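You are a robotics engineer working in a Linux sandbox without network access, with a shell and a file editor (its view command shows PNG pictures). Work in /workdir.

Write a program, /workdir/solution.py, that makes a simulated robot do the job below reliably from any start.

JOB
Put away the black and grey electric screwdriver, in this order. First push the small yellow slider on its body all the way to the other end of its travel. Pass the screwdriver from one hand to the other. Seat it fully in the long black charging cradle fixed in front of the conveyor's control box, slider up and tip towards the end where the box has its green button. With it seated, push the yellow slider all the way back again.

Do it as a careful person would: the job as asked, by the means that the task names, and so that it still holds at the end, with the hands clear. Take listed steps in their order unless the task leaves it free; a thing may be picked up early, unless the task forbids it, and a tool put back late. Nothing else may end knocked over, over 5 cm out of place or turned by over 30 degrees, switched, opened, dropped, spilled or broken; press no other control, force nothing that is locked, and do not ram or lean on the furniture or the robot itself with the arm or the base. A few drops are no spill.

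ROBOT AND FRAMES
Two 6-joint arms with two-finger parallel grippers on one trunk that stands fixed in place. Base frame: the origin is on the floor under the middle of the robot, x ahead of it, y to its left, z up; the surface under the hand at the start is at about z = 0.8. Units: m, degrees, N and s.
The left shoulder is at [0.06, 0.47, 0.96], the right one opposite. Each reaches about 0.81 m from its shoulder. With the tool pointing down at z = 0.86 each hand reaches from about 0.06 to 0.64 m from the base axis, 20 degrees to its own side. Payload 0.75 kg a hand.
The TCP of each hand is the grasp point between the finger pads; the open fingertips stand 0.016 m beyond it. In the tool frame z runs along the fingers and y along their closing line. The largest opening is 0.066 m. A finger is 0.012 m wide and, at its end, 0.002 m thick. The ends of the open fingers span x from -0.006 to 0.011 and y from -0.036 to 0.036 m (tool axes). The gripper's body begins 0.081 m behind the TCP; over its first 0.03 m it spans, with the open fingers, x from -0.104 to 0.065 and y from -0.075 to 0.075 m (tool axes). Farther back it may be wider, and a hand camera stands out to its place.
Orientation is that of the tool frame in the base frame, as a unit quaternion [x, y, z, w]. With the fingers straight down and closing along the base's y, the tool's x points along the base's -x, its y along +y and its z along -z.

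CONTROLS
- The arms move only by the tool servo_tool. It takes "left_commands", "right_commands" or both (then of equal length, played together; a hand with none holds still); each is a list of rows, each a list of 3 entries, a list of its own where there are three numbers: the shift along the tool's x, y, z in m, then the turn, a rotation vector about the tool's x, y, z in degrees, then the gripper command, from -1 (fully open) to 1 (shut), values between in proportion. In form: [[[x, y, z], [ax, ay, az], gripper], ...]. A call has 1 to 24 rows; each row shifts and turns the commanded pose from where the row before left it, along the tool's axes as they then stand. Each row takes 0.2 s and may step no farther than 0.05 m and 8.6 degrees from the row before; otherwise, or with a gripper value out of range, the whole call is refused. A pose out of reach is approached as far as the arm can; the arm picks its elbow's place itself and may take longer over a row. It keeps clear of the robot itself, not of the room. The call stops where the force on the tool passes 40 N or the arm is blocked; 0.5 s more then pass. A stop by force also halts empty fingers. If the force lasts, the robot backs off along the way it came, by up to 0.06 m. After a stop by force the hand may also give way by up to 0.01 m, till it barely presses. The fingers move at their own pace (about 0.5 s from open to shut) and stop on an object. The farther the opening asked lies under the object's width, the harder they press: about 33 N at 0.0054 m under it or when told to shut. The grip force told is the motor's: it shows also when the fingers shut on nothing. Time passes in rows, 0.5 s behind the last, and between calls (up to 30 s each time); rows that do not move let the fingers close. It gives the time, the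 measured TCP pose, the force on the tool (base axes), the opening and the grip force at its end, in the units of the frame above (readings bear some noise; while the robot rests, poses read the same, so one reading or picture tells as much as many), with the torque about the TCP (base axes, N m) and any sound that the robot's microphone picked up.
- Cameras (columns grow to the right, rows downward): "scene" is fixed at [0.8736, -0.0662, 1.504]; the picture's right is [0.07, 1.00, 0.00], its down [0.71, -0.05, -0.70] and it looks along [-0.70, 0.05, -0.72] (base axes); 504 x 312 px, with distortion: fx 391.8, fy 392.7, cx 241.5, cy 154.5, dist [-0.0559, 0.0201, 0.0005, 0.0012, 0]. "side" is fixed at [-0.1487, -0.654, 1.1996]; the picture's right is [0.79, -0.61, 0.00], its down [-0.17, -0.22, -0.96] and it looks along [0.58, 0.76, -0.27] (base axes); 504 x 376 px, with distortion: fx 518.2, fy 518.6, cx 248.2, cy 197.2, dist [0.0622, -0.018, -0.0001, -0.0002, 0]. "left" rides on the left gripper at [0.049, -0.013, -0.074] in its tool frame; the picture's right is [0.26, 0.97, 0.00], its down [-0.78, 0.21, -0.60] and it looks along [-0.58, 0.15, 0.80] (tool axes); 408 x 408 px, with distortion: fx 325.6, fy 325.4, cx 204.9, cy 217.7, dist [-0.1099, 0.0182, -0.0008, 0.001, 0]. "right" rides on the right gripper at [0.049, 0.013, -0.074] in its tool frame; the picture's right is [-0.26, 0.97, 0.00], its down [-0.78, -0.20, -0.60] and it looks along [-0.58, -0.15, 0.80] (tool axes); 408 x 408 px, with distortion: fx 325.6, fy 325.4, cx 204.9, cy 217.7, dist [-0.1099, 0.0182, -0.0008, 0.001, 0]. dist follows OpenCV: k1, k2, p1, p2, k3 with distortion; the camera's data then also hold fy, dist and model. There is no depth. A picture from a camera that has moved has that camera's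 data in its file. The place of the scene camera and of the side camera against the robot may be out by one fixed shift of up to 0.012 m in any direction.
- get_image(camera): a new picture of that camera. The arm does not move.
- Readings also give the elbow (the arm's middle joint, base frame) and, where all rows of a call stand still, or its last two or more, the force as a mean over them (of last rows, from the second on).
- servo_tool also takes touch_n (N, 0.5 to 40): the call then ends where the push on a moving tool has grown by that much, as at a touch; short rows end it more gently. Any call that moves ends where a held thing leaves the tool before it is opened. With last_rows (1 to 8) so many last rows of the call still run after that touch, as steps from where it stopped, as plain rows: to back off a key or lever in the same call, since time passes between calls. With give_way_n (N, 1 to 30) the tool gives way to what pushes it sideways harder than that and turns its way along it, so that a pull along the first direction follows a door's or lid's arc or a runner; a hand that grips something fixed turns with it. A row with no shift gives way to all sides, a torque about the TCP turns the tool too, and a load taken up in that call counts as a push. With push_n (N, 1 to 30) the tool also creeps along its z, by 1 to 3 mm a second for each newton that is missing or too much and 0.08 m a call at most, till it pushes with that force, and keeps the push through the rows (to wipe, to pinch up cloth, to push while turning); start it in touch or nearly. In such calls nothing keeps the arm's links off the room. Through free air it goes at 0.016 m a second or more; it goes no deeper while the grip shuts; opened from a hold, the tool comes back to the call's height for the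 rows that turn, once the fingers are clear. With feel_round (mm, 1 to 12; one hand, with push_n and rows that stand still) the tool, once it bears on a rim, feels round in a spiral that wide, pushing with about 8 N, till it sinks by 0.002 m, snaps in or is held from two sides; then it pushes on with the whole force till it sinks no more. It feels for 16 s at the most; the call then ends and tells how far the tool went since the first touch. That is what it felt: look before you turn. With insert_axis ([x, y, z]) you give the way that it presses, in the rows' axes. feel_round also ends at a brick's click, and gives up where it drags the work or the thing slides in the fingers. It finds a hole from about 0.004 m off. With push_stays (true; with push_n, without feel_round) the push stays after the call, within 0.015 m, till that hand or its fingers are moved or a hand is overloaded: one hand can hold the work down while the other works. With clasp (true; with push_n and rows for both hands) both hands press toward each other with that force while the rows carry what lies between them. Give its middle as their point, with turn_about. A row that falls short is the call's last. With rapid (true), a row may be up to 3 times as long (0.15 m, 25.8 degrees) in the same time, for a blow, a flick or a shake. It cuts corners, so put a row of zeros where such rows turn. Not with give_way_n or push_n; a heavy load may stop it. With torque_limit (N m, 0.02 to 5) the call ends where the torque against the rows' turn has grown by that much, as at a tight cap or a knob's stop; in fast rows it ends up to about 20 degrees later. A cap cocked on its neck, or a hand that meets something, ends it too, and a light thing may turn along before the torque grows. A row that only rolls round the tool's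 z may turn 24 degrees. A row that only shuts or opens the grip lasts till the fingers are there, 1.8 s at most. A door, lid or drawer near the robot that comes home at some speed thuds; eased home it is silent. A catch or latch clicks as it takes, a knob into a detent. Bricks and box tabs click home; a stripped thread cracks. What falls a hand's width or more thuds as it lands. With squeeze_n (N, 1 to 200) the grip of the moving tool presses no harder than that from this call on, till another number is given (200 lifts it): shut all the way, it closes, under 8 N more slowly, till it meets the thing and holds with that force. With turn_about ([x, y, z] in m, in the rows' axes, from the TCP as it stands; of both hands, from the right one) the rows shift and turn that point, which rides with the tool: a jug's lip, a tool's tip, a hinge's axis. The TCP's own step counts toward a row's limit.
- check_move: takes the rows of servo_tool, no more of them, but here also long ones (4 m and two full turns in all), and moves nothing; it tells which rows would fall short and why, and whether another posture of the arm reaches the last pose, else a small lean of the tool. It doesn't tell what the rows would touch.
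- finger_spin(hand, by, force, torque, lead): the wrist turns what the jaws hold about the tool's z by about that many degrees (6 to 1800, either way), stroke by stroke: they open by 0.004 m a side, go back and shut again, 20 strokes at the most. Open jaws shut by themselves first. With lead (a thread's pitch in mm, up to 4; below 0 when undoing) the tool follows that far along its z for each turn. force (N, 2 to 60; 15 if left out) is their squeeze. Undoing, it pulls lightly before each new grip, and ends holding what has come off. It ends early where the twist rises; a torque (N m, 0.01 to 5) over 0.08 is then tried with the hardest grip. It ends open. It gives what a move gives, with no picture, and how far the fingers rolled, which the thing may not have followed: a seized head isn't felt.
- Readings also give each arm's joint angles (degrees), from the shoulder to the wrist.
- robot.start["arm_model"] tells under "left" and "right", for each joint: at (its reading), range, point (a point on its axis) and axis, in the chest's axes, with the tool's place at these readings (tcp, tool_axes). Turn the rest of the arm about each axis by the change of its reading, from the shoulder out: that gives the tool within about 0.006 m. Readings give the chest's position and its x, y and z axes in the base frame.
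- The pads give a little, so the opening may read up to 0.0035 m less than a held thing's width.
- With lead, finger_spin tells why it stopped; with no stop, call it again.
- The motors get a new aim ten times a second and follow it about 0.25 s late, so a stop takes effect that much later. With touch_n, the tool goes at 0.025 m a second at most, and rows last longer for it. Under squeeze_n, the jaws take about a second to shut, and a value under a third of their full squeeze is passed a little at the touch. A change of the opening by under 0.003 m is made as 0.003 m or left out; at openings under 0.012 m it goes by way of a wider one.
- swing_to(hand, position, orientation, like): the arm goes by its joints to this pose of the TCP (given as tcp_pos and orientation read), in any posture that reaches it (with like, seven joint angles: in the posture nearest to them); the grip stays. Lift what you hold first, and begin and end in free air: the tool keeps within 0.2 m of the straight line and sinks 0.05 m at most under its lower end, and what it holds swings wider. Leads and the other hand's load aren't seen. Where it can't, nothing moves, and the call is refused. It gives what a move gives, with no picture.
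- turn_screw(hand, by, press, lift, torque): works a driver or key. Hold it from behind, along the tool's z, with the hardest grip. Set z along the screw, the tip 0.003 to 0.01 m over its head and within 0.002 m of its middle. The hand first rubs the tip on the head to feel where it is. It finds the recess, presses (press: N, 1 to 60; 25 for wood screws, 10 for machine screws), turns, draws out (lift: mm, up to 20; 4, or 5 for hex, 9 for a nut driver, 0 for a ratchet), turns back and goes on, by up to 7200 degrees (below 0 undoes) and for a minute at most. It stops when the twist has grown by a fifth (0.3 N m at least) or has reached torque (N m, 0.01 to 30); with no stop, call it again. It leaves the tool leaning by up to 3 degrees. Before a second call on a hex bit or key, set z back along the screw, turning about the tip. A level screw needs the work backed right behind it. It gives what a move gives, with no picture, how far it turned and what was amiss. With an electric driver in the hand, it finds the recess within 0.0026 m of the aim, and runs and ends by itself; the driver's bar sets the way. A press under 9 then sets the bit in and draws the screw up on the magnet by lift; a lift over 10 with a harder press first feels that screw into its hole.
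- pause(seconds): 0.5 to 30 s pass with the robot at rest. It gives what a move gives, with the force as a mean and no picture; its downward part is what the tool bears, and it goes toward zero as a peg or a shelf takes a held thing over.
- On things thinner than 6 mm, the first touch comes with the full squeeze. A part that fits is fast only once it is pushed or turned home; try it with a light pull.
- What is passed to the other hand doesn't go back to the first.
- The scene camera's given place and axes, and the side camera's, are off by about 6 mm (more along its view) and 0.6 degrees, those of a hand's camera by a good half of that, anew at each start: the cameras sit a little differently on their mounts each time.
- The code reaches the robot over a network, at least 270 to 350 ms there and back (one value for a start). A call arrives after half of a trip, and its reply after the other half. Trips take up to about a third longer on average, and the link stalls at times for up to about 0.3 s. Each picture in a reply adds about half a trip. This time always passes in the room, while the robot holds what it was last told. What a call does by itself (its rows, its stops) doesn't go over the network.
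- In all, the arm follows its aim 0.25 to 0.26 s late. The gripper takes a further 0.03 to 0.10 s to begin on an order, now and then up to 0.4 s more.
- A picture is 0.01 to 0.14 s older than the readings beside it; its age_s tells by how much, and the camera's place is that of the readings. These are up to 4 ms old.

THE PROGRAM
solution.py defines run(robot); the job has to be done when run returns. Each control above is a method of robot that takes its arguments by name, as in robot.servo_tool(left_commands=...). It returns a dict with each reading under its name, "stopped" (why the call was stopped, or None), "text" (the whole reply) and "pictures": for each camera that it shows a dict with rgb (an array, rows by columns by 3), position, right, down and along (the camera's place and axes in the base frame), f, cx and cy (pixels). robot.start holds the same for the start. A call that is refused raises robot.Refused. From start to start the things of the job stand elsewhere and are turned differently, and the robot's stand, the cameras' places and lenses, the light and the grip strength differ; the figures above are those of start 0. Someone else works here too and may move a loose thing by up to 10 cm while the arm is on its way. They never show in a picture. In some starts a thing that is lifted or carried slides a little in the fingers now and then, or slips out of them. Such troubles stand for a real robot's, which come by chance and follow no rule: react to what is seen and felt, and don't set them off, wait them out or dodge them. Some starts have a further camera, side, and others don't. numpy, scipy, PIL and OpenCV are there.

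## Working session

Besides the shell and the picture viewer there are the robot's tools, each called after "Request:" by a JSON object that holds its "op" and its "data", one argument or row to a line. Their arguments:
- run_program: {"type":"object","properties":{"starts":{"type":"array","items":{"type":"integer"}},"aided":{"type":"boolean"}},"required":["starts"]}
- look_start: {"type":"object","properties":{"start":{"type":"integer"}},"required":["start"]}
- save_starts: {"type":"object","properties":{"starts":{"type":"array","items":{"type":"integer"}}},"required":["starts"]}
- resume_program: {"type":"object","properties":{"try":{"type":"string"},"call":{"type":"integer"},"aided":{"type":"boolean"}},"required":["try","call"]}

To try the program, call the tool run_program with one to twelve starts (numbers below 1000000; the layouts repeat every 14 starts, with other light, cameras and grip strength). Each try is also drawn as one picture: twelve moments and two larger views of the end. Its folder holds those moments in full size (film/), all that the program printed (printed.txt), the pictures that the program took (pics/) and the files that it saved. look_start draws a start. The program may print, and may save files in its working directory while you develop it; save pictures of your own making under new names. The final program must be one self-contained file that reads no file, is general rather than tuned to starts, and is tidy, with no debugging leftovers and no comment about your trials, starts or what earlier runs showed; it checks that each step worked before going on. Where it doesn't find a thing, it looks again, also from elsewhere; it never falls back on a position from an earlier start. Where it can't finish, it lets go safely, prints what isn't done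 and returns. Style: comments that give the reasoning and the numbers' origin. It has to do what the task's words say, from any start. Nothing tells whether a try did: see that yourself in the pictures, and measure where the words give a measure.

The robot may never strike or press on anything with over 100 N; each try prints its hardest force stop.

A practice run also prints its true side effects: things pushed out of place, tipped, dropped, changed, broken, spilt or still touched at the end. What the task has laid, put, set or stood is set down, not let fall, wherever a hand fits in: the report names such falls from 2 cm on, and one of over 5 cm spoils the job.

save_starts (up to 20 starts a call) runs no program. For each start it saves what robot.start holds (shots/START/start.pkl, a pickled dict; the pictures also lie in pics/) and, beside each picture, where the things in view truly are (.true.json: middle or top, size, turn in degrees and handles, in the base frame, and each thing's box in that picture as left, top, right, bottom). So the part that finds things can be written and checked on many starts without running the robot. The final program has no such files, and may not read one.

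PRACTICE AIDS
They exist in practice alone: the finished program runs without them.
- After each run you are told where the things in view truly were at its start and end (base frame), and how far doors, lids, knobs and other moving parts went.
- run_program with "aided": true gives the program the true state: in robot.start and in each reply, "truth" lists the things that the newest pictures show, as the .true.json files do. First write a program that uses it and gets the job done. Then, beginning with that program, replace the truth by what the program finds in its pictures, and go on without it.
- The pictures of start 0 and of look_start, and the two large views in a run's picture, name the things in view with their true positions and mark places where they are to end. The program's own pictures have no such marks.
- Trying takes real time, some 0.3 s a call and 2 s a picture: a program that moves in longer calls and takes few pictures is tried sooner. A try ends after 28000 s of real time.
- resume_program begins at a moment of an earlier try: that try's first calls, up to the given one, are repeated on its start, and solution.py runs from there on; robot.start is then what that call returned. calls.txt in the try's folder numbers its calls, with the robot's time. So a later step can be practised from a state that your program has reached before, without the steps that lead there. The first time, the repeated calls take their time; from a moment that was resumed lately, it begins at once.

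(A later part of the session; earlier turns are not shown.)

View /workdir/runs/029_start311/film.png

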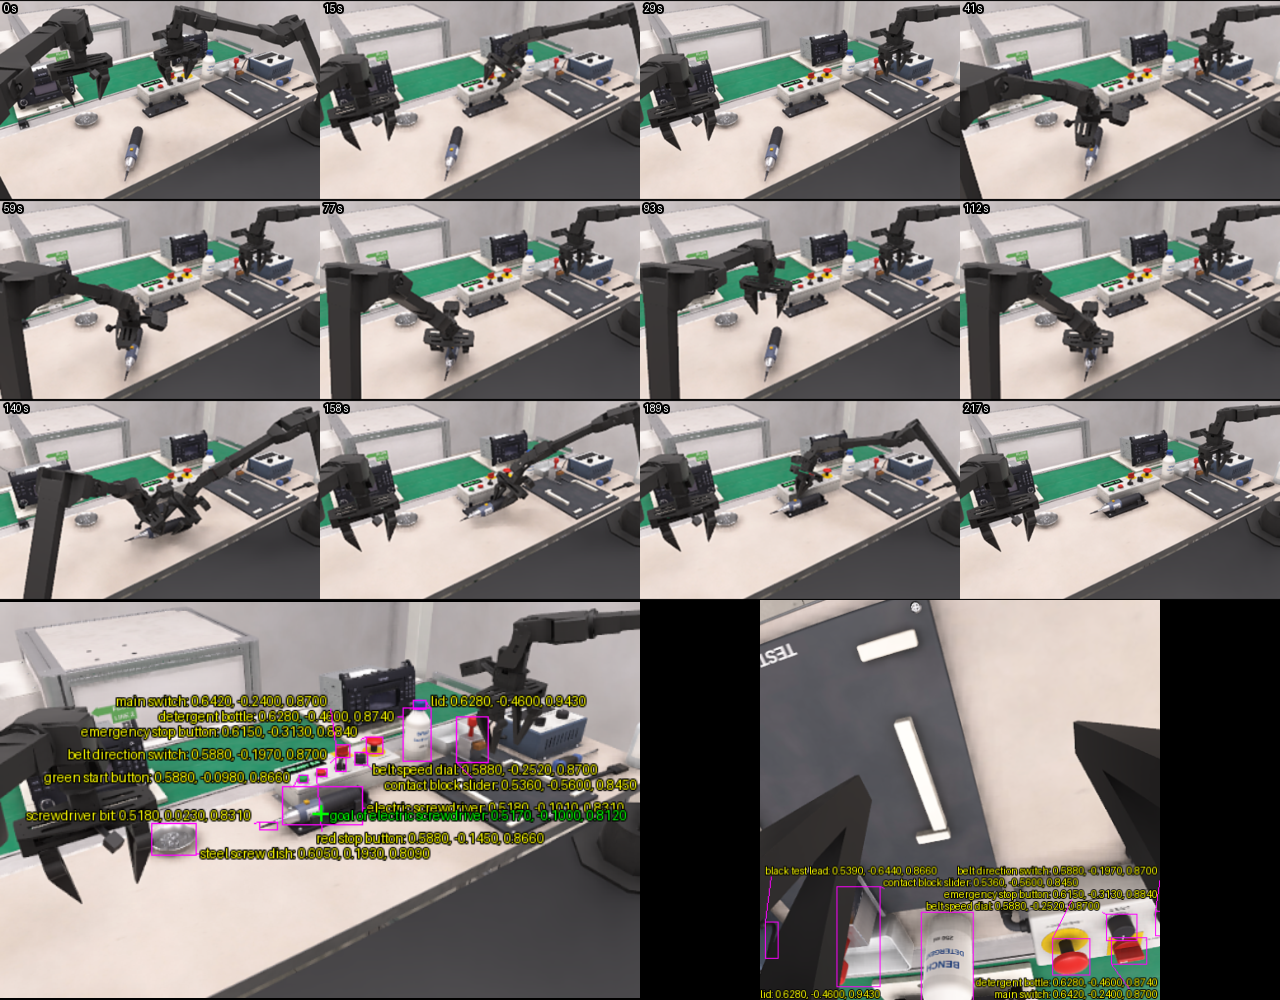

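```bash
cd /workdir; cat runs/029_start311/printed.txt; sed -n 1,420p solution.py
```

```text
Starting over from where things are: stopped in row 6 (left hand): the held thing left the tool; the commanded pose is now the measured one
Done.
"""Put the electric screwdriver away in its charging cradle.

The left hand pushes the slider over, picks the screwdriver up and passes it to the right hand,
which seats it and pushes the slider back.

The arms are soft and their readings are off by millimetres and degrees, so each step is aimed with
the camera of the hand that does it: a model of the thing is fitted to the picture's edges, which
places it against that hand's own fingers. The same fit checks each step afterwards. Whatever goes
wrong raises Trouble; the hands then set the screwdriver down, look for it anew and go on from there.

Poses are 4 x 4 matrices, lengths are in m, and angles in degrees unless they belong to a rotation vector.
"""
from functools import partial
from itertools import product

import cv2
import numpy as np
from scipy.ndimage import gaussian_filter1d
from scipy.spatial.transform import Rotation

X, Y, Z = np.eye(3)
TABLE = 0.8

# The screwdriver, as triangulated from hand-camera pictures. Its frame lies in the middle of the body,
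# with x towards the tip and z through the slider. Along x come the black handle, the grey housing
# from the seam to its shoulder, and the metal nose.
RADIUS = 0.019
REAR, SEAM, SHOULDER, NOSE = -0.092, 0.006, 0.064, 0.092
SLIDER_FRONT, TRAVEL = 0.037, 0.009
SLIDER_REAR = SLIDER_FRONT - TRAVEL
SLIDER_HALF, SLIDER_TOP = 0.0047, 0.0243

# The gripper, from the robot's description.
OPEN = 0.066
WRIST = 0.2                                 # from the TCP back to the wrist joint
FINGERTIP = np.array([0.003, 0.0, 0.016])   # between the ends of the fingers, in the tool frame


class Trouble(Exception):
    """A step could not be done."""


class Awkward(Trouble):
    """The screwdriver has to be laid differently before this step."""


def other_end(end):
    return SLIDER_REAR if end == SLIDER_FRONT else SLIDER_FRONT


# ---------------------------------------------------------------- geometry

def norm(v):
    return np.linalg.norm(v, axis=-1)


def unit(v):
    return v / np.maximum(np.linalg.norm(v, axis=-1, keepdims=True), 1e-12)


def ramp(value, zero, one):
    """A soft threshold: 0 at `zero`, 1 at `one`."""
    return np.clip((value - zero) / (one - zero), 0, 1)


def frame(rotation, place):
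    pose = np.eye(4)
    pose[:3, :3], pose[:3, 3] = rotation, place
    return pose


def shift(vector):
    return frame(np.eye(3), vector)


def turn(axis, degrees):
    return nudge(np.r_[0, 0, 0, np.radians(degrees) * axis])


def nudge(six):
    """The pose made of a shift (m) and a rotation vector (rad)."""
    return frame(cv2.Rodrigues(np.array(six[3:6], float))[0], six[:3])


def six_of(pose):
    """The shift and the rotation vector of a pose."""
    return np.r_[pose[:3, 3], Rotation.from_matrix(pose[:3, :3]).as_rotvec()]


def inv(pose):
    return frame(pose[:3, :3].T, -pose[:3, :3].T @ pose[:3, 3])


def at(pose, points):
    """Where points given in a pose's own frame lie."""
    return np.asarray(points) @ pose[:3, :3].T + pose[:3, 3]


def square(axes):
    """The rotation nearest to three rounded axes."""
    u, _, v = np.linalg.svd(np.column_stack(axes))
    return u @ v


def heading(vector):
    return np.degrees(np.arctan2(vector[1], vector[0]))


def wrap(degrees):
    return (degrees + 180) % 360 - 180


def upright(pose):
    """The pose turned about its x axis until its z points as nearly up as it can."""
    across = unit(np.cross(Z, pose[:3, 0]))
    return frame(np.column_stack([pose[:3, 0], across, np.cross(pose[:3, 0], across)]), pose[:3, 3])


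def roll_of(pose):
    return np.degrees(np.arctan2(pose[2, 1], pose[2, 2]))


def slope_of(pose):
    return np.degrees(np.arcsin(np.clip(pose[2, 0], -1, 1)))


def box(xs, ys, zs):
    """Every combination of the three lists: a box's corners, or a grid."""
    return np.array(list(product(xs, ys, zs)))


def rings(*stations):
    """Points round the x axis at each (x, radius)."""
    angle = np.linspace(0, 2 * np.pi, 48, endpoint=False)
    return np.vstack([np.column_stack([x + 0 * angle, r * np.sin(angle), r * np.cos(angle)]) for x, r in stations])


def jacobian(function, x):
    """A function's value and its slopes, by finite differences."""
    here = function(x)
    return here, np.column_stack([(function(x + step) - here) / 1e-6 for step in np.eye(len(x)) * 1e-6])


# ---------------------------------------------------------------- pictures

GREY, WARM, BLUE, DARK, HOUSING = range(5)      # the layers of a Picture


class Picture:
    """A picture with its camera's model, and with colours scaled so that the bare table is about 1."""

    def __init__(self, data, gain=None):
        self.pose = frame(square([data["right"], data["down"], data["along"]]), data["position"])
        self.focal = np.array([data["f"], data.get("fy", data["f"])])
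        self.centre = np.array([data["cx"], data["cy"]])
        self.dist = np.array(data.get("dist", np.zeros(5)), float)
        rgb = cv2.GaussianBlur(np.asarray(data["rgb"], np.float32), (0, 0), 0.7)
        self.free = np.ones(rgb.shape[:2], np.uint8)    # pixels that the fingers do not hide
        self.murky = np.zeros_like(self.free)           # pixels where black would lie on black
        self.gain = self.white_balance(rgb) if gain is None else gain
        self.rgb = rgb * self.gain
        r, g, b = cv2.split(self.rgb)
        grey = (r + g + b) / 3
        warm = cv2.GaussianBlur(r - b, (0, 0), 0.7)
        # The housing's grey is bluish, which tells it from shadows. Black parts are under 0.4 of the table.
        housing = ramp(-warm, 0.06, 0.12) * ramp(-warm / (grey + 0.02), 0.12, 0.22)
        dark = ramp(grey, 0.55, 0.38) * (1 - housing)
        self.layers = np.dstack([grey, warm, b - 0.3 * r, dark, housing]).astype(np.float32)

    def white_balance(self, rgb):
        """Gains that undo the camera's brightness and cast, judged by the faintly beige table before the robot."""
        uv = self.project(at(inv(self.pose), box(np.arange(0.28, 0.5, 0.01), np.arange(-0.3, 0.5, 0.01), [TABLE])))
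        colours = sample(rgb, uv[self.shows(uv)])
        if len(colours) < 30 or np.percentile(colours.mean(1), 85) < 110:       # that part is out of view or hidden
            colours = rgb[::8, ::8].reshape(-1, 3)
        light = colours[colours.mean(1) >= 0.85 * np.percentile(colours.mean(1), 90)]
        return (np.array([1.04, 1.0, 0.96]) / np.median(light, 0)).astype(np.float32)

    def project(self, points):
        """Pixels of points in the camera's frame. The distortion is capped far out, where it would fold back."""
        xy = points[..., :2] / np.maximum(points[..., 2:], 1e-3)
        x, y = xy[..., 0], xy[..., 1]
        k1, k2, p1, p2, k3 = self.dist
        r2 = np.minimum(x * x + y * y, 1.5)
        radial = 1 + r2 * (k1 + r2 * (k2 + r2 * k3))
        bent = np.stack([x * radial + 2 * p1 * x * y + p2 * (r2 + 2 * x * x),
                         y * radial + 2 * p2 * x * y + p1 * (r2 + 2 * y * y)], -1)
        return bent * self.focal + self.centre

    def ray(self, uv):
        """A pixel's direction in the camera's frame."""
        xy = (np.asarray(uv, float) - self.centre) / self.focal
        return unit(np.r_[cv2.undistortPoints(xy.reshape(1, 1, 2), np.eye(3), self.dist).ravel(), 1])

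    def on_level(self, uv, height):
        """The point at this height, in the base frame, that a pixel shows."""
        way = self.pose[:3, :3] @ self.ray(uv)
        return self.pose[:3, 3] + way * (height - self.pose[2, 3]) / min(way[2], -0.02)

    def shows(self, uv):
        """Which pixels lie in the picture and are not hidden."""
        size = np.array(self.free.shape[::-1])
        inside = ((uv > 3) & (uv < size - 4)).all(-1)
        cell = np.clip(np.rint(uv), 0, size - 1).astype(int)
        return inside & (self.free[cell[..., 1], cell[..., 0]] > 0)

    def cover(self, solids, margin):
        """A mask of convex solids given in the camera's frame, widened by `margin` pixels."""
        mask = np.zeros_like(self.free)
        for solid in solids:
            uv = self.project(outline(solid, np.eye(4), 0.03)[0])
            if len(uv) > 2:
                cv2.fillPoly(mask, [np.rint(np.clip(uv, -5000, 5000)).astype(np.int32)], 1)
        return cv2.dilate(mask, cv2.getStructuringElement(cv2.MORPH_ELLIPSE, (2 * margin + 1,) * 2))


def sample(image, uv):
    """An image's values between its pixels."""
    u = np.clip(uv[..., 0], 0, image.shape[1] - 1.001)
    v = np.clip(uv[..., 1], 0, image.shape[0] - 1.001)
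    col, row = u.astype(int), v.astype(int)
    u, v = (u - col, v - row) if image.ndim == 2 else ((u - col)[..., None], (v - row)[..., None])
    return ((image[row, col] * (1 - u) + image[row, col + 1] * u) * (1 - v)
            + (image[row + 1, col] * (1 - u) + image[row + 1, col + 1] * u) * v)


def blobs(mask, least):
    """The centre and the area of each patch of at least so many pixels."""
    _, _, stats, centres = cv2.connectedComponentsWithStats(mask.astype(np.uint8))
    return [(centre, stat[4]) for centre, stat in zip(centres[1:], stats[1:]) if stat[4] >= least]


def outline(solid, pose, step=0.012):
    """Points and tangents, in its own frame, along the outline of a convex solid at `pose` before a camera.

    They are `step` rad apart as the camera sees them: 0.012 is four pixels of a hand's camera.
    """
    seen = at(pose, solid)
    ahead = seen[:, 2] > 0.012
    if ahead.sum() < 3:
        return np.zeros((0, 3)), np.zeros((0, 3))
    solid, seen = solid[ahead], seen[ahead]
    flat = (seen[:, :2] / seen[:, 2:]).astype(np.float32)
    hull = cv2.convexHull(flat, returnPoints=False)[:, 0]
    hull = np.r_[hull, hull[0]]
    length = np.r_[0, np.cumsum(norm(np.diff(flat[hull], axis=0).astype(float)))]
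    marks = np.arange(0, length[-1] - 1e-9, step)
    side = np.searchsorted(length, marks, "right") - 1
    a, b = hull[side], hull[side + 1]
    part = (marks - length[side]) / (length[side + 1] - length[side])
    part = part / seen[b, 2] / (part / seen[b, 2] + (1 - part) / seen[a, 2])    # undoes the foreshortening
    return solid[a] + (solid[b] - solid[a]) * part[:, None], unit(solid[b] - solid[a])


def find_edges(picture, pose, points, tangents, cues, reach):
    """Match points on a model's edges with the picture's edges, up to `reach` pixels across them.

    `cues` lists (layer, weight) for the layers that rise outward over the edge. Gives the matched
    points, their pixels, the edges' normals there, and how many points were in view at all.
    """
    uv = picture.project(at(pose, points))
    normal = unit(picture.project(at(pose, points + 1e-4 * tangents)) - uv)[:, ::-1] * [1, -1]
    steps = np.arange(-reach - 2, reach + 2.1, 0.5)
    line = uv[:, None] + normal[:, None] * steps[:, None]
    along = (normal[:, ::-1] * [1, -1])[:, None]
    values = sum(sample(picture.layers, line + k * along) for k in (-1.3, 0, 1.3)) / 3
    slope = 2 * gaussian_filter1d(values, 2, axis=1, order=1)
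    rise = np.max([weight * slope[..., layer] for layer, weight in cues], 0)
    crest = (rise >= np.roll(rise, 1, 1)) & (rise >= np.roll(rise, -1, 1)) & picture.shows(line)
    best = (rise * crest * (1 - 0.3 * np.abs(steps) / reach))[:, 3:-3].argmax(1) + 3    # near ones are favoured
    before, peak, after = (rise[np.arange(len(uv)), best + k] for k in (-1, 0, 1))
    offset = steps[best] + 0.25 * (before - after) / np.minimum(before - 2 * peak + after, -1e-9)
    shown = picture.shows(uv)
    good = shown & (peak > 0.014) & (peak >= np.maximum(before, after))     # grain and soft shadows rise by less
    return points[good], (uv + normal * offset[:, None])[good], normal[good], shown.sum()


class Fit:
    """A model's pose before the camera, fitted to a picture with ever shorter reaches.

    `spread` is how far the guess may be off (m, rad) and `match` pairs the model with the picture.
    `count` is how many edge points end within a pixel of the model, and `support` their share of those in view.
    """

    def __init__(self, picture, guess, spread, match, reaches):
        x = np.zeros(6)
        prior = np.diag(np.asarray(spread, float) ** -2)
        self.pose, self.support, self.count = guess, 0.0, 0
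        for reach in reaches:
            groups = match(guess @ nudge(x), reach)
            points, found, normal = (np.vstack([group[k] for group in groups]) for k in range(3))
            if len(points) < 12:
                return

            def misses(six):
                return ((picture.project(at(guess @ nudge(six), points)) - found) * normal).sum(1)

            for _ in range(5):
                miss, slope = jacobian(misses, x)
                trust = 1 / (1 + (4 * miss / reach) ** 2) / max(1, reach / 4) ** 2     # false matches count little
                weight = slope.T @ (slope * trust[:, None])
                x -= np.linalg.solve(weight + prior, slope.T @ (trust * miss) + prior @ x)
        self.pose = guess @ nudge(x)
        self.count = int((np.abs(misses(x)) < 1.0).sum())
        self.support = self.count / sum(group[3] for group in groups)


# ---------------------------------------------------------------- the fingers

# Their corners and edges are triangulated from the hands' own cameras, in the tool frame with y counted from the pad.

def finger_solids(width):
    corners = np.array([[-0.0015, -0.0003, 0.016], [0.008, -0.0003, 0.016], [0.008, 0.0022, 0.016],
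                        [0.0205, 0.024, -0.04], [-0.0206, 0.024, -0.04], [-0.031, 0.0075, -0.07],
                        [0.0, 0.036, -0.07]])
    return [(corners + Y * width / 2) * [1, side, 1] for side in (-1, 1)]


def finger_edges(width):
    """Points and tangents on the end, the inner edge and the outer edge of both fingers."""
    edges = [([0.007, -0.00025, 0.016], [-0.0015, -0.00025, 0.016], 7),
             ([-0.0015, -0.00025, 0.016], [-0.01376, 0.003, -0.02], 14),
             ([0.01248, 0.00988, -0.004], [0.0081, 0.00213, 0.016], 12)]
    points, tangents = [], []
    for side in (-1, 1):
        for start, end, count in edges:
            start, end = (np.array([start, end]) + Y * width / 2) * [1, side, 1]
            points += [start + (end - start) * part for part in np.linspace(0.15, 0.85, count)]
            tangents += [unit(start - end) * side] * count
    return np.array(points), np.array(tangents)


def fit_mount(picture, mount, width):
    """Fit the tool's pose before its own camera to the dark fingers.

    The camera's told place is off by about 3 mm, more than the cradle forgives. Shifts of up to three
    times that are tried for the best contrast along the fingers' edges, and the best one is refined.
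    """
    points, tangents = finger_edges(width)
    tool = inv(mount)
    normal = unit(picture.project(at(tool, points + 1e-4 * tangents)) - picture.project(at(tool, points)))
    normal = normal[:, ::-1] * [1, -1]
    across = np.arange(-0.009, 0.0091, 0.00075)
    shifts = box(across, across, [-0.008, -0.004, 0, 0.004, 0.008])
    uv = picture.project(at(tool, points) + shifts[:, None])
    level = np.log(picture.layers[..., GREY] + 0.05)
    score = np.minimum(sample(level, uv + 3 * normal) - sample(level, uv - 3 * normal), 0.6).sum(1)
    return Fit(picture, shift(shifts[score.argmax()]) @ tool, [0.004] * 3 + [0.006] * 3,
               lambda pose, reach: [find_edges(picture, pose, points, tangents, [(GREY, 0.5)], reach)], (8, 4, 3))


# ---------------------------------------------------------------- the screwdriver

SOLE = [-0.0114, 0.0114]        # the flat strip on which it lies
HANDLE = np.vstack([rings((REAR, 0.0173), (-0.0865, RADIUS), (SEAM, RADIUS)), box([-0.08, SEAM], SOLE, [-RADIUS])])
BARREL = np.vstack([rings((SEAM, 0.0188), (0.0545, 0.0188), (SHOULDER, 0.0172)), box([SEAM, 0.052], SOLE, [-RADIUS])])
SLIDER = box([-SLIDER_HALF, SLIDER_HALF], [-SLIDER_HALF, SLIDER_HALF], [0.0186, SLIDER_TOP])


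def driver_likeness(picture, centres, axes):
    """Scores of up to 1 for poses before the camera: a black handle, then a grey housing, and neither around them."""
    def look(layer, stations, sides):
        middle = centres[:, None] + axes[:, None] * np.array(stations)[:, None]
        across = unit(np.cross(axes[:, None], middle))
        facing = np.cross(axes[:, None], across)
        uv = picture.project(np.concatenate(
            [middle + side * across + facing * np.sqrt(max(RADIUS ** 2 - side ** 2, 0)) for side in sides], 1))
        return np.where(picture.shows(uv), sample(picture.layers[..., layer], uv), 0.5).mean(1)

    grip, barrel = [-0.085, -0.065, -0.045, -0.025, -0.012, -0.002], [0.012, 0.02, 0.046, 0.058]
    nose, rear, behind = [0.074, 0.082], [-0.09, -0.086], [-0.094, -0.098]
    within, beside = [-0.014, 0, 0.014], [-0.025, 0.025]
    return (2 * look(DARK, grip, within) + 3 * look(HOUSING, barrel, within) - look(DARK, grip + barrel, beside)
            - look(HOUSING, barrel, beside) - look(HOUSING, nose, within) - 0.5 * look(DARK, nose, [0])
            + 0.5 * (look(DARK, rear, within) - look(DARK, behind, within) - 0.5)) / 5


def spot_driver(picture):
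    """The score and rough pose of the likeliest screwdriver on the table.

    Every heading is tried about each housing-coloured patch of 2 to 80 cm2 within the arms' reach.
    """
    best = (0.0, None)
    to_camera = inv(picture.pose)
    mask = cv2.morphologyEx(((picture.layers[..., HOUSING] > 0.5) & (picture.free > 0)).astype(np.uint8),
                            cv2.MORPH_CLOSE, np.ones((5, 5)))
    yaw, along, across = box(np.radians(np.arange(0, 360, 5)), np.arange(0.015, 0.056, 0.008), [-0.006, 0, 0.006]).T
    axes = np.column_stack([np.cos(yaw), np.sin(yaw), 0 * yaw]) @ to_camera[:3, :3].T
    for uv, area in blobs(mask, 12):
        seed = picture.on_level(uv, TABLE + RADIUS)
        seen = at(to_camera, seed)
        size = area * (seen[2] / picture.focal[0]) ** 2
        if not (0.12 < seed[0] < 0.72 and abs(seed[1]) < 0.62 and 2e-4 < size < 8e-3):
            continue
        for deeper in (0, -0.02, 0.02):
            centres = (seen + deeper * unit(seen) - axes * along[:, None]
                       + np.cross(to_camera[:3, 2], axes) * across[:, None])
            score = driver_likeness(picture, centres, axes)
            k = score.argmax()
            if score[k] > best[0]:
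                best = (score[k], shift(at(picture.pose, centres[k])) @ turn(Z, np.degrees(yaw[k])))
    return best


def match_driver(picture, pose, reach, rough):
    """Match the outlines of handle and housing, and the housing's two rims.

    `rough` goes by the colour masks, which are less exact than brightness but have fewer false edges.
    """
    points, tangents = outline(HANDLE, pose)
    keep = (points[:, 0] < SEAM - 0.002) & (sample(picture.murky, picture.project(at(pose, points))) < 0.5)
    groups = [find_edges(picture, pose, points[keep], tangents[keep],
                         [(DARK, -0.2)] if rough else [(GREY, 0.5)], reach)]
    points, tangents = outline(BARREL, pose)
    label = (np.abs(points[:, 0] - 0.0305) < 0.0185) & (points[:, 1] > 0.016)      # white, so it leaves no outline
    keep = (points[:, 0] > SEAM + 0.002) & (points[:, 0] < SHOULDER - 0.002) & ~label
    groups.append(find_edges(picture, pose, points[keep], tangents[keep],
                             [(HOUSING, -0.2)] if rough else [(GREY, 0.5), (WARM, 1)], reach))
    eye = inv(pose)[:3, 3]
    for station, radius, cues in ((SEAM, RADIUS, [(HOUSING, 0.2)] if rough else [(BLUE, 0.7)]),
```

Request:
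{"op": "run_program", "data": {
  "starts": [400,401,402,403,404,405,406,407,408,409,410,411]
}}

```text
start 400: the program ran to its end; ended at 187 s after 93 calls; force stops 0; side effects: none; picture: runs/030_start400/film.png
truly, at the start (base frame, m): screwdriver direction slider middle [0.339, -0.02, 0.841], slid to 0.0 (shut 0.0, open 0.009); electric screwdriver middle [0.352, -0.055, 0.819], turned -69.0 degrees; charging cradle top [0.517, -0.15, 0.812], turned -90.0 degrees; screwdriver chuck middle [0.318, 0.038, 0.819], slid to -0.0 (shut 0.0, open 0.003); screwdriver bit middle [0.309, 0.062, 0.819], turned to -0.0 degrees (shut 0.0, open 360.0); pan head screw middle [0.524, -0.019, 0.807], turned 137.0 degrees; pan head screw middle [0.527, -0.007, 0.807], turned -62.0 degrees; pan head screw middle [0.536, 0.006, 0.807], turned 9.0 degrees; pan head screw middle [0.538, -0.008, 0.807], turned 155.0 degrees; pan head screw middle [0.535, -0.021, 0.807], turned 19.0 degrees; steel screw dish middle [0.538, -0.015, 0.809], turned -90.0 degrees; pan head screw middle [0.552, 0.003, 0.807], turned 61.0 degrees; pan head screw middle [0.549, -0.007, 0.807], turned -68.0 degrees; pan head screw middle [0.548, -0.019, 0.807], turned 142.0 degrees; pan head screw middle [0.553, -0.029, 0.807], turned 168.0 degrees; pan head screw middle [0.559, -0.02, 0.807], turned 111.0 degrees
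truly, at the end (base frame, m): screwdriver direction slider middle [0.516, -0.115, 0.853], slid to 0.0 (shut 0.0, open 0.009); electric screwdriver middle [0.516, -0.152, 0.831], turned -90.0 degrees; charging cradle top [0.517, -0.15, 0.812], turned -90.0 degrees; belt speed dial middle [0.588, -0.302, 0.87], turned to 0.0 degrees (shut -135.0, open 135.0); belt direction switch middle [0.588, -0.247, 0.87], turned to 45.0 degrees (shut -45.0, open 45.0); emergency stop button middle [0.615, -0.363, 0.884], slid to 0.0 (shut 0.0, open 0.006); red stop button middle [0.588, -0.195, 0.866], slid to -0.0 (shut 0.0, open 0.004); lid middle [0.628, -0.51, 0.943], turned -90.0 degrees; main switch middle [0.642, -0.29, 0.87], turned to 90.0 degrees (shut 0.0, open 90.0); contact block slider middle [0.536, -0.61, 0.845], slid to 0.045 (shut 0.0, open 0.045); green start button middle [0.588, -0.148, 0.866], slid to -0.0 (shut 0.0, open 0.004); yellow code scanner middle [0.535, 0.61, 0.813], turned -90.0 degrees; detergent bottle middle [0.628, -0.51, 0.874], turned -90.0 degrees; scan button middle [0.535, 0.622, 0.826], slid to -0.0 (shut 0.0, open 0.002); screwdriver chuck middle [0.516, -0.052, 0.831], slid to -0.0 (shut 0.0, open 0.003); screwdriver bit middle [0.516, -0.027, 0.831], turned to -0.0 degrees (shut 0.0, open 360.0)
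truly, parts that move: screwdriver direction slider slides from 0 (shut) to 9 (open) mm: 0 at the start, 0 to 9 on the way, 0 at the end; screwdriver chuck slides from 0 (shut) to 3 (open) mm: -0 at the start, -0 to -0 on the way, -0 at the end; screwdriver bit turns from 0 (shut) to 360 (open) degrees: -0 at the start, -0 to -0 on the way, -0 at the end; red stop button slides from 0 (shut) to 4 (open) mm: -0 at the start, -0 to -0 on the way, -0 at the end; green start button slides from 0 (shut) to 4 (open) mm: -0 at the start, -0 to -0 on the way, -0 at the end; belt direction switch turns from -45 (shut) to 45 (open) degrees: 45 at the start, 45 to 45 on the way, 45 at the end; belt speed dial turns from -135 (shut) to 135 (open) degrees: 0 at the start, 0 to 0 on the way, 0 at the end; scan button slides from 0 (shut) to 2 (open) mm: -0 at the start, -0 to -0 on the way, -0 at the end
Done.

start 401: the program ran to its end; ended at 185 s after 92 calls; force stops 0; side effects: none; picture: runs/030_start401/film.png
truly, at the start (base frame, m): screwdriver direction slider middle [0.303, -0.02, 0.841], slid to 0.0 (shut 0.0, open 0.009); electric screwdriver middle [0.324, -0.05, 0.819], turned -55.0 degrees; charging cradle top [0.517, -0.15, 0.812], turned -90.0 degrees; belt direction switch middle [0.588, -0.247, 0.87], turned to 45.0 degrees (shut -45.0, open 45.0); red stop button middle [0.588, -0.195, 0.866], slid to -0.0 (shut 0.0, open 0.004); belt speed dial middle [0.588, -0.302, 0.87], turned to 0.0 degrees (shut -135.0, open 135.0); green start button middle [0.588, -0.148, 0.866], slid to -0.0 (shut 0.0, open 0.004); emergency stop button middle [0.615, -0.363, 0.884], slid to 0.0 (shut 0.0, open 0.006); steel screw dish middle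 [0.605, 0.024, 0.809], turned -90.0 degrees; main switch middle [0.642, -0.29, 0.87], turned to 90.0 degrees (shut 0.0, open 90.0); detergent bottle middle [0.628, -0.51, 0.874], turned -90.0 degrees
truly, at the end (base frame, m): screwdriver direction slider middle [0.517, -0.115, 0.853], slid to 0.0 (shut 0.0, open 0.009); electric screwdriver middle [0.517, -0.152, 0.831], turned -90.0 degrees; charging cradle top [0.517, -0.15, 0.812], turned -90.0 degrees; belt speed dial middle [0.588, -0.302, 0.87], turned to 0.0 degrees (shut -135.0, open 135.0); emergency stop button middle [0.615, -0.363, 0.884], slid to 0.0 (shut 0.0, open 0.006); belt direction switch middle [0.588, -0.247, 0.87], turned to 45.0 degrees (shut -45.0, open 45.0); red stop button middle [0.588, -0.195, 0.866], slid to -0.0 (shut 0.0, open 0.004); lid middle [0.628, -0.51, 0.943], turned -90.0 degrees; main switch middle [0.642, -0.29, 0.87], turned to 90.0 degrees (shut 0.0, open 90.0); contact block slider middle [0.536, -0.61, 0.845], slid to 0.045 (shut 0.0, open 0.045); green start button middle [0.588, -0.148, 0.866], slid to -0.0 (shut 0.0, open 0.004); detergent bottle middle [0.628, -0.51, 0.874], turned -90.0 degrees; yellow code scanner middle [0.535, 0.61, 0.813], turned -90.0 degrees; scan button middle [0.535, 0.622, 0.826], slid to -0.0 (shut 0.0, open 0.002); screwdriver chuck middle [0.516, -0.053, 0.831], slid to -0.0 (shut 0.0, open 0.003); black test lead middle [0.539, -0.694, 0.866]
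truly, parts that move: screwdriver direction slider slides from 0 (shut) to 9 (open) mm: 0 at the start, 0 to 9 on the way, 0 at the end; belt direction switch turns from -45 (shut) to 45 (open) degrees: 45 at the start, 45 to 45 on the way, 45 at the end; red stop button slides from 0 (shut) to 4 (open) mm: -0 at the start, -0 to -0 on the way, -0 at the end; belt speed dial turns from -135 (shut) to 135 (open) degrees: 0 at the start, 0 to 0 on the way, 0 at the end; green start button slides from 0 (shut) to 4 (open) mm: -0 at the start, -0 to -0 on the way, -0 at the end; emergency stop button slides from 0 (shut) to 6 (open) mm: 0 at the start, 0 to 0 on the way, 0 at the end; main switch turns from 0 (shut) to 90 (open) degrees: 90 at the start, 90 to 90 on the way, 90 at the end; scan button slides from 0 (shut) to 2 (open) mm: -0 at the start, -0 to -0 on the way, -0 at the end
Done.

start 402: the program ran to its end; ended at 193 s after 95 calls; force stops 0; side effects: none; picture: runs/030_start402/film.png
truly, at the start (base frame, m): screwdriver direction slider middle [0.334, -0.016, 0.841], slid to 0.0 (shut 0.0, open 0.009); electric screwdriver middle [0.339, -0.053, 0.819], turned -82.0 degrees; charging cradle top [0.517, -0.1, 0.812], turned -90.0 degrees; screwdriver bit middle [0.321, 0.07, 0.819], turned to -0.0 degrees (shut 0.0, open 360.0); screwdriver chuck middle [0.325, 0.045, 0.819], slid to -0.0 (shut 0.0, open 0.003); pan head screw middle [0.504, 0.031, 0.807], turned 137.0 degrees; pan head screw middle [0.508, 0.043, 0.807], turned -62.0 degrees; pan head screw middle [0.516, 0.055, 0.807], turned 9.0 degrees; pan head screw middle [0.518, 0.042, 0.807], turned 155.0 degrees; pan head screw middle [0.515, 0.029, 0.807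], turned 19.0 degrees; steel screw dish middle [0.518, 0.035, 0.809], turned -90.0 degrees; pan head screw middle [0.529, 0.043, 0.807], turned -68.0 degrees; pan head screw middle [0.528, 0.031, 0.807], turned 142.0 degrees; pan head screw middle [0.533, 0.021, 0.807], turned 168.0 degrees; red stop button middle [0.588, -0.145, 0.866], slid to -0.0 (shut 0.0, open 0.004); belt direction switch middle [0.588, -0.197, 0.87], turned to 45.0 degrees (shut -45.0, open 45.0)
truly, at the end (base frame, m): screwdriver direction slider middle [0.518, -0.064, 0.853], slid to 0.0 (shut 0.0, open 0.009); electric screwdriver middle [0.518, -0.101, 0.831], turned -90.0 degrees; charging cradle top [0.517, -0.1, 0.812], turned -90.0 degrees; belt speed dial middle [0.588, -0.252, 0.87], turned to 0.0 degrees (shut -135.0, open 135.0); emergency stop button middle [0.615, -0.313, 0.884], slid to 0.0 (shut 0.0, open 0.006); contact block slider middle [0.536, -0.56, 0.845], slid to 0.045 (shut 0.0, open 0.045); lid middle [0.628, -0.46, 0.943], turned -90.0 degrees; belt direction switch middle [0.588, -0.197, 0.87], turned to 45.0 degrees (shut -45.0, open 45.0); detergent bottle middle [0.628, -0.46, 0.874], turned -90.0 degrees; red stop button middle [0.588, -0.145, 0.866], slid to -0.0 (shut 0.0, open 0.004); main switch middle [0.642, -0.24, 0.87], turned to 90.0 degrees (shut 0.0, open 90.0); black test lead middle [0.539, -0.644, 0.866]; green start button middle [0.588, -0.098, 0.866], slid to -0.0 (shut 0.0, open 0.004); pan head screw middle [0.516, 0.055, 0.807], turned 9.0 degrees; pan head screw middle [0.508, 0.043, 0.807], turned -62.0 degrees; pan head screw middle [0.518, 0.042, 0.807], turned 155.0 degrees
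truly, parts that move: screwdriver direction slider slides from 0 (shut) to 9 (open) mm: 0 at the start, 0 to 9 on the way, 0 at the end; screwdriver bit turns from 0 (shut) to 360 (open) degrees: -0 at the start, -0 to -0 on the way, -0 at the end; screwdriver chuck slides from 0 (shut) to 3 (open) mm: -0 at the start, -0 to -0 on the way, -0 at the end; red stop button slides from 0 (shut) to 4 (open) mm: -0 at the start, -0 to -0 on the way, -0 at the end; belt direction switch turns from -45 (shut) to 45 (open) degrees: 45 at the start, 45 to 45 on the way, 45 at the end; green start button slides from 0 (shut) to 4 (open) mm: -0 at the start, -0 to -0 on the way, -0 at the end; belt speed dial turns from -135 (shut) to 135 (open) degrees: 0 at the start, 0 to 0 on the way, 0 at the end; main switch turns from 0 (shut) to 90 (open) degrees: 90 at the start, 90 to 90 on the way, 90 at the end
Done.

start 403: the program ran to its end; ended at 187 s after 91 calls; force stops 0; side effects: none; picture: runs/030_start403/film.png
truly, at the start (base frame, m): screwdriver direction slider middle [0.339, 0.331, 0.841], slid to 0.0 (shut 0.0, open 0.009); electric screwdriver middle [0.376, 0.331, 0.819], turned 0.0 degrees; charging cradle top [0.567, -0.1, 0.812], turned -90.0 degrees; screwdriver chuck middle [0.277, 0.331, 0.819], slid to -0.0 (shut 0.0, open 0.003); screwdriver bit middle [0.251, 0.33, 0.819], turned to -0.0 degrees (shut 0.0, open 360.0); green start button middle [0.638, -0.098, 0.866], slid to -0.0 (shut 0.0, open 0.004); red stop button middle [0.638, -0.145, 0.866], slid to -0.0 (shut 0.0, open 0.004); yellow code scanner middle [0.585, 0.66, 0.813], turned -90.0 degrees; belt direction switch middle [0.638, -0.197, 0.87], turned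 to 45.0 degrees (shut -45.0, open 45.0)
truly, at the end (base frame, m): screwdriver direction slider middle [0.568, -0.062, 0.853], slid to 0.0 (shut 0.0, open 0.009); electric screwdriver middle [0.568, -0.099, 0.831], turned -90.0 degrees; charging cradle top [0.567, -0.1, 0.812], turned -90.0 degrees; belt speed dial middle [0.638, -0.252, 0.87], turned to 0.0 degrees (shut -135.0, open 135.0); contact block slider middle [0.586, -0.56, 0.845], slid to 0.045 (shut 0.0, open 0.045); emergency stop button middle [0.665, -0.313, 0.884], slid to 0.0 (shut 0.0, open 0.006); lid middle [0.678, -0.46, 0.943], turned -90.0 degrees; belt direction switch middle [0.638, -0.197, 0.87], turned to 45.0 degrees (shut -45.0, open 45.0); detergent bottle middle [0.678, -0.46, 0.874], turned -90.0 degrees; red stop button middle [0.638, -0.145, 0.866], slid to -0.0 (shut 0.0, open 0.004); black test lead middle [0.589, -0.644, 0.866]; main switch middle [0.692, -0.24, 0.87], turned to 90.0 degrees (shut 0.0, open 90.0); steel screw dish middle [0.655, 0.204, 0.809], turned -90.0 degrees; green start button middle [0.638, -0.098, 0.866], slid to -0.0 (shut 0.0, open 0.004)
truly, parts that move: screwdriver direction slider slides from 0 (shut) to 9 (open) mm: 0 at the start, 0 to 9 on the way, 0 at the end; screwdriver chuck slides from 0 (shut) to 3 (open) mm: -0 at the start, -0 to -0 on the way, -0 at the end; screwdriver bit turns from 0 (shut) to 360 (open) degrees: -0 at the start, -0 to -0 on the way, 0 at the end; green start button slides from 0 (shut) to 4 (open) mm: -0 at the start, -0 to -0 on the way, -0 at the end; red stop button slides from 0 (shut) to 4 (open) mm: -0 at the start, -0 to -0 on the way, -0 at the end; belt direction switch turns from -45 (shut) to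 45 (open) degrees: 45 at the start, 45 to 45 on the way, 45 at the end; belt speed dial turns from -135 (shut) to 135 (open) degrees: 0 at the start, 0 to 0 on the way, 0 at the end; main switch turns from 0 (shut) to 90 (open) degrees: 90 at the start, 90 to 90 on the way, 90 at the end
Done.

start 404: the program ran to its end; ended at 174 s after 89 calls; force stops 0; side effects: none; picture: runs/030_start404/film.png
truly, at the start (base frame, m): screwdriver direction slider middle [0.375, 0.064, 0.841], slid to 0.0 (shut 0.0, open 0.009); electric screwdriver middle [0.368, 0.028, 0.819], turned -102.0 degrees; charging cradle top [0.517, -0.05, 0.812], turned -90.0 degrees; screwdriver chuck middle [0.389, 0.125, 0.819], slid to -0.0 (shut 0.0, open 0.003); screwdriver bit middle [0.394, 0.15, 0.819], turned to 0.0 degrees (shut 0.0, open 360.0); belt direction switch middle [0.588, -0.147, 0.87], turned to 45.0 degrees (shut -45.0, open 45.0); belt speed dial middle [0.588, -0.202, 0.87], turned to 0.0 degrees (shut -135.0, open 135.0); red stop button middle [0.588, -0.095, 0.866], slid to -0.0 (shut 0.0, open 0.004); green start button middle [0.588, -0.048, 0.866], slid to -0.0 (shut 0.0, open 0.004); emergency stop button middle [0.615, -0.263, 0.884], slid to 0.0 (shut 0.0, open 0.006); steel screw dish middle [0.508, 0.085, 0.809], turned -90.0 degrees; main switch middle [0.642, -0.19, 0.87], turned to 90.0 degrees (shut 0.0, open 90.0); lid middle [0.628, -0.41, 0.943], turned -90.0 degrees; detergent bottle middle [0.628, -0.41, 0.874], turned -90.0 degrees
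truly, at the end (base frame, m): screwdriver direction slider middle [0.518, -0.012, 0.853], slid to 0.0001 (shut 0.0, open 0.009); electric screwdriver middle [0.519, -0.049, 0.831], turned -90.0 degrees; charging cradle top [0.517, -0.05, 0.812], turned -90.0 degrees; contact block slider middle [0.536, -0.51, 0.845], slid to 0.045 (shut 0.0, open 0.045); lid middle [0.628, -0.41, 0.943], turned -90.0 degrees; emergency stop button middle [0.615, -0.263, 0.884], slid to 0.0 (shut 0.0, open 0.006); belt speed dial middle [0.588, -0.202, 0.87], turned to 0.0 degrees (shut -135.0, open 135.0); black test lead middle [0.539, -0.594, 0.866]; detergent bottle middle [0.628, -0.41, 0.874], turned -90.0 degrees; belt direction switch middle [0.588, -0.147, 0.87], turned to 45.0 degrees (shut -45.0, open 45.0); steel screw dish middle [0.508, 0.085, 0.809], turned -90.0 degrees; screwdriver bit middle [0.518, 0.075, 0.831], turned to 0.0 degrees (shut 0.0, open 360.0); test supply switch middle [0.48, -0.695, 0.884], turned to -45.0 degrees (shut -45.0, open 45.0); main switch middle [0.642, -0.19, 0.87], turned to 90.0 degrees (shut 0.0, open 90.0); red stop button middle [0.588, -0.095, 0.866], slid to -0.0 (shut 0.0, open 0.004); screwdriver chuck middle [0.519, 0.05, 0.831], slid to -0.0 (shut 0.0, open 0.003)
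truly, parts that move: screwdriver direction slider slides from 0 (shut) to 9 (open) mm: 0 at the start, 0 to 9 on the way, 0.1 at the end; screwdriver chuck slides from 0 (shut) to 3 (open) mm: -0 at the start, -0 to -0 on the way, -0 at the end; screwdriver bit turns from 0 (shut) to 360 (open) degrees: 0 at the start, 0 to 0 on the way, 0 at the end; belt direction switch turns from -45 (shut) to 45 (open) degrees: 45 at the start, 45 to 45 on the way, 45 at the end; belt speed dial turns from -135 (shut) to 135 (open) degrees: 0 at the start, 0 to 0 on the way, 0 at the end; red stop button slides from 0 (shut) to 4 (open) mm: -0 at the start, -0 to -0 on the way, -0 at the end; green start button slides from 0 (shut) to 4 (open) mm: -0 at the start, -0 to -0 on the way, -0 at the end; emergency stop button slides from 0 (shut) to 6 (open) mm: 0 at the start, 0 to 0 on the way, 0 at the end
Done.

start 405: the program ran to its end; ended at 189 s after 93 calls; force stops 0; side effects: none; picture: runs/030_start405/film.png
truly, at the start (base frame, m): screwdriver direction slider middle [0.416, 0.013, 0.841], slid to 0.0 (shut 0.0, open 0.009); electric screwdriver middle [0.43, -0.022, 0.819], turned -68.0 degrees; charging cradle top [0.567, -0.15, 0.812], turned -90.0 degrees; screwdriver bit middle [0.383, 0.094, 0.819], turned to 0.0 degrees (shut 0.0, open 360.0); screwdriver chuck middle [0.392, 0.07, 0.819], slid to -0.0 (shut 0.0, open 0.003); steel screw dish middle [0.655, -0.05, 0.809], turned -90.0 degrees; pan head screw middle [0.669, -0.032, 0.807], turned 61.0 degrees; green start button middle [0.638, -0.148, 0.866], slid to -0.0 (shut 0.0, open 0.004); red stop button middle [0.638, -0.195, 0.866], slid to -0.0 (shut 0.0, open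 0.004); belt direction switch middle [0.638, -0.247, 0.87], turned to 45.0 degrees (shut -45.0, open 45.0)
truly, at the end (base frame, m): screwdriver direction slider middle [0.568, -0.11, 0.853], slid to 0.0 (shut 0.0, open 0.009); electric screwdriver middle [0.568, -0.147, 0.831], turned -90.0 degrees; charging cradle top [0.567, -0.15, 0.812], turned -90.0 degrees; belt speed dial middle [0.638, -0.302, 0.87], turned to 0.0 degrees (shut -135.0, open 135.0); belt direction switch middle [0.638, -0.247, 0.87], turned to 45.0 degrees (shut -45.0, open 45.0); emergency stop button middle [0.665, -0.363, 0.884], slid to 0.0 (shut 0.0, open 0.006); red stop button middle [0.638, -0.195, 0.866], slid to -0.0 (shut 0.0, open 0.004); lid middle [0.678, -0.51, 0.943], turned -90.0 degrees; contact block slider middle [0.586, -0.61, 0.845], slid to 0.045 (shut 0.0, open 0.045); green start button middle [0.638, -0.148, 0.866], slid to -0.0 (shut 0.0, open 0.004); main switch middle [0.692, -0.29, 0.87], turned to 90.0 degrees (shut 0.0, open 90.0); yellow code scanner middle [0.585, 0.61, 0.813], turned -90.0 degrees; detergent bottle middle [0.678, -0.51, 0.874], turned -90.0 degrees; screwdriver chuck middle [0.568, -0.048, 0.831], slid to -0.0 (shut 0.0, open 0.003)
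truly, parts that move: screwdriver direction slider slides from 0 (shut) to 9 (open) mm: 0 at the start, 0 to 9 on the way, 0 at the end; screwdriver bit turns from 0 (shut) to 360 (open) degrees: 0 at the start, 0 to 0 on the way, -0 at the end; screwdriver chuck slides from 0 (shut) to 3 (open) mm: -0 at the start, -0 to -0 on the way, -0 at the end; green start button slides from 0 (shut) to 4 (open) mm: -0 at the start, -0 to -0 on the way, -0 at the end; red stop button slides from 0 (shut) to 4 (open) mm: -0 at the start, -0 to -0 on the way, -0 at the end; belt direction switch turns from -45 (shut) to 45 (open) degrees: 45 at the start, 45 to 45 on the way, 45 at the end; belt speed dial turns from -135 (shut) to 135 (open) degrees: 0 at the start, 0 to 0 on the way, 0 at the end; main switch turns from 0 (shut) to 90 (open) degrees: 90 at the start, 90 to 90 on the way, 90 at the end
Done.

start 406: the program ran to its end; ended at 182 s after 90 calls; force stops 0; side effects: none; picture: runs/030_start406/film.png
truly, at the start (base frame, m): screwdriver direction slider middle [0.316, 0.063, 0.841], slid to 0.0 (shut 0.0, open 0.009); electric screwdriver middle [0.353, 0.069, 0.819], turned 10.0 degrees; charging cradle top [0.517, -0.15, 0.812], turned -90.0 degrees; screwdriver chuck middle [0.255, 0.052, 0.819], slid to -0.0 (shut 0.0, open 0.003); screwdriver bit middle [0.23, 0.048, 0.819], turned to -0.0 degrees (shut 0.0, open 360.0); green start button middle [0.588, -0.148, 0.866], slid to -0.0 (shut 0.0, open 0.004); red stop button middle [0.588, -0.195, 0.866], slid to -0.0 (shut 0.0, open 0.004); belt direction switch middle [0.588, -0.247, 0.87], turned to 45.0 degrees (shut -45.0, open 45.0); belt speed dial middle [0.588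, -0.302, 0.87], turned to 0.0 degrees (shut -135.0, open 135.0); pan head screw middle [0.591, 0.132, 0.807], turned 137.0 degrees; pan head screw middle [0.595, 0.144, 0.807], turned -62.0 degrees; pan head screw middle [0.602, 0.13, 0.807], turned 19.0 degrees; pan head screw middle [0.603, 0.156, 0.807], turned 9.0 degrees; pan head screw middle [0.605, 0.143, 0.807], turned 155.0 degrees; steel screw dish middle [0.605, 0.136, 0.809], turned -90.0 degrees; pan head screw middle [0.615, 0.132, 0.807], turned 142.0 degrees
truly, at the end (base frame, m): screwdriver direction slider middle [0.518, -0.113, 0.853], slid to 0.0001 (shut 0.0, open 0.009); electric screwdriver middle [0.518, -0.15, 0.831], turned -90.0 degrees; charging cradle top [0.517, -0.15, 0.812], turned -90.0 degrees; belt speed dial middle [0.588, -0.302, 0.87], turned to 0.0 degrees (shut -135.0, open 135.0); emergency stop button middle [0.615, -0.363, 0.884], slid to 0.0 (shut 0.0, open 0.006); belt direction switch middle [0.588, -0.247, 0.87], turned to 45.0 degrees (shut -45.0, open 45.0); red stop button middle [0.588, -0.195, 0.866], slid to -0.0 (shut 0.0, open 0.004); lid middle [0.628, -0.51, 0.943], turned -90.0 degrees; main switch middle [0.642, -0.29, 0.87], turned to 90.0 degrees (shut 0.0, open 90.0); contact block slider middle [0.536, -0.61, 0.845], slid to 0.045 (shut 0.0, open 0.045); green start button middle [0.588, -0.148, 0.866], slid to -0.0 (shut 0.0, open 0.004); detergent bottle middle [0.628, -0.51, 0.874], turned -90.0 degrees; yellow code scanner middle [0.535, 0.61, 0.813], turned -90.0 degrees; screwdriver chuck middle [0.518, -0.051, 0.831], slid to -0.0 (shut 0.0, open 0.003); pan head screw middle [0.603, 0.156, 0.807], turned 9.0 degrees; pan head screw middle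 [0.595, 0.144, 0.807], turned -62.0 degrees
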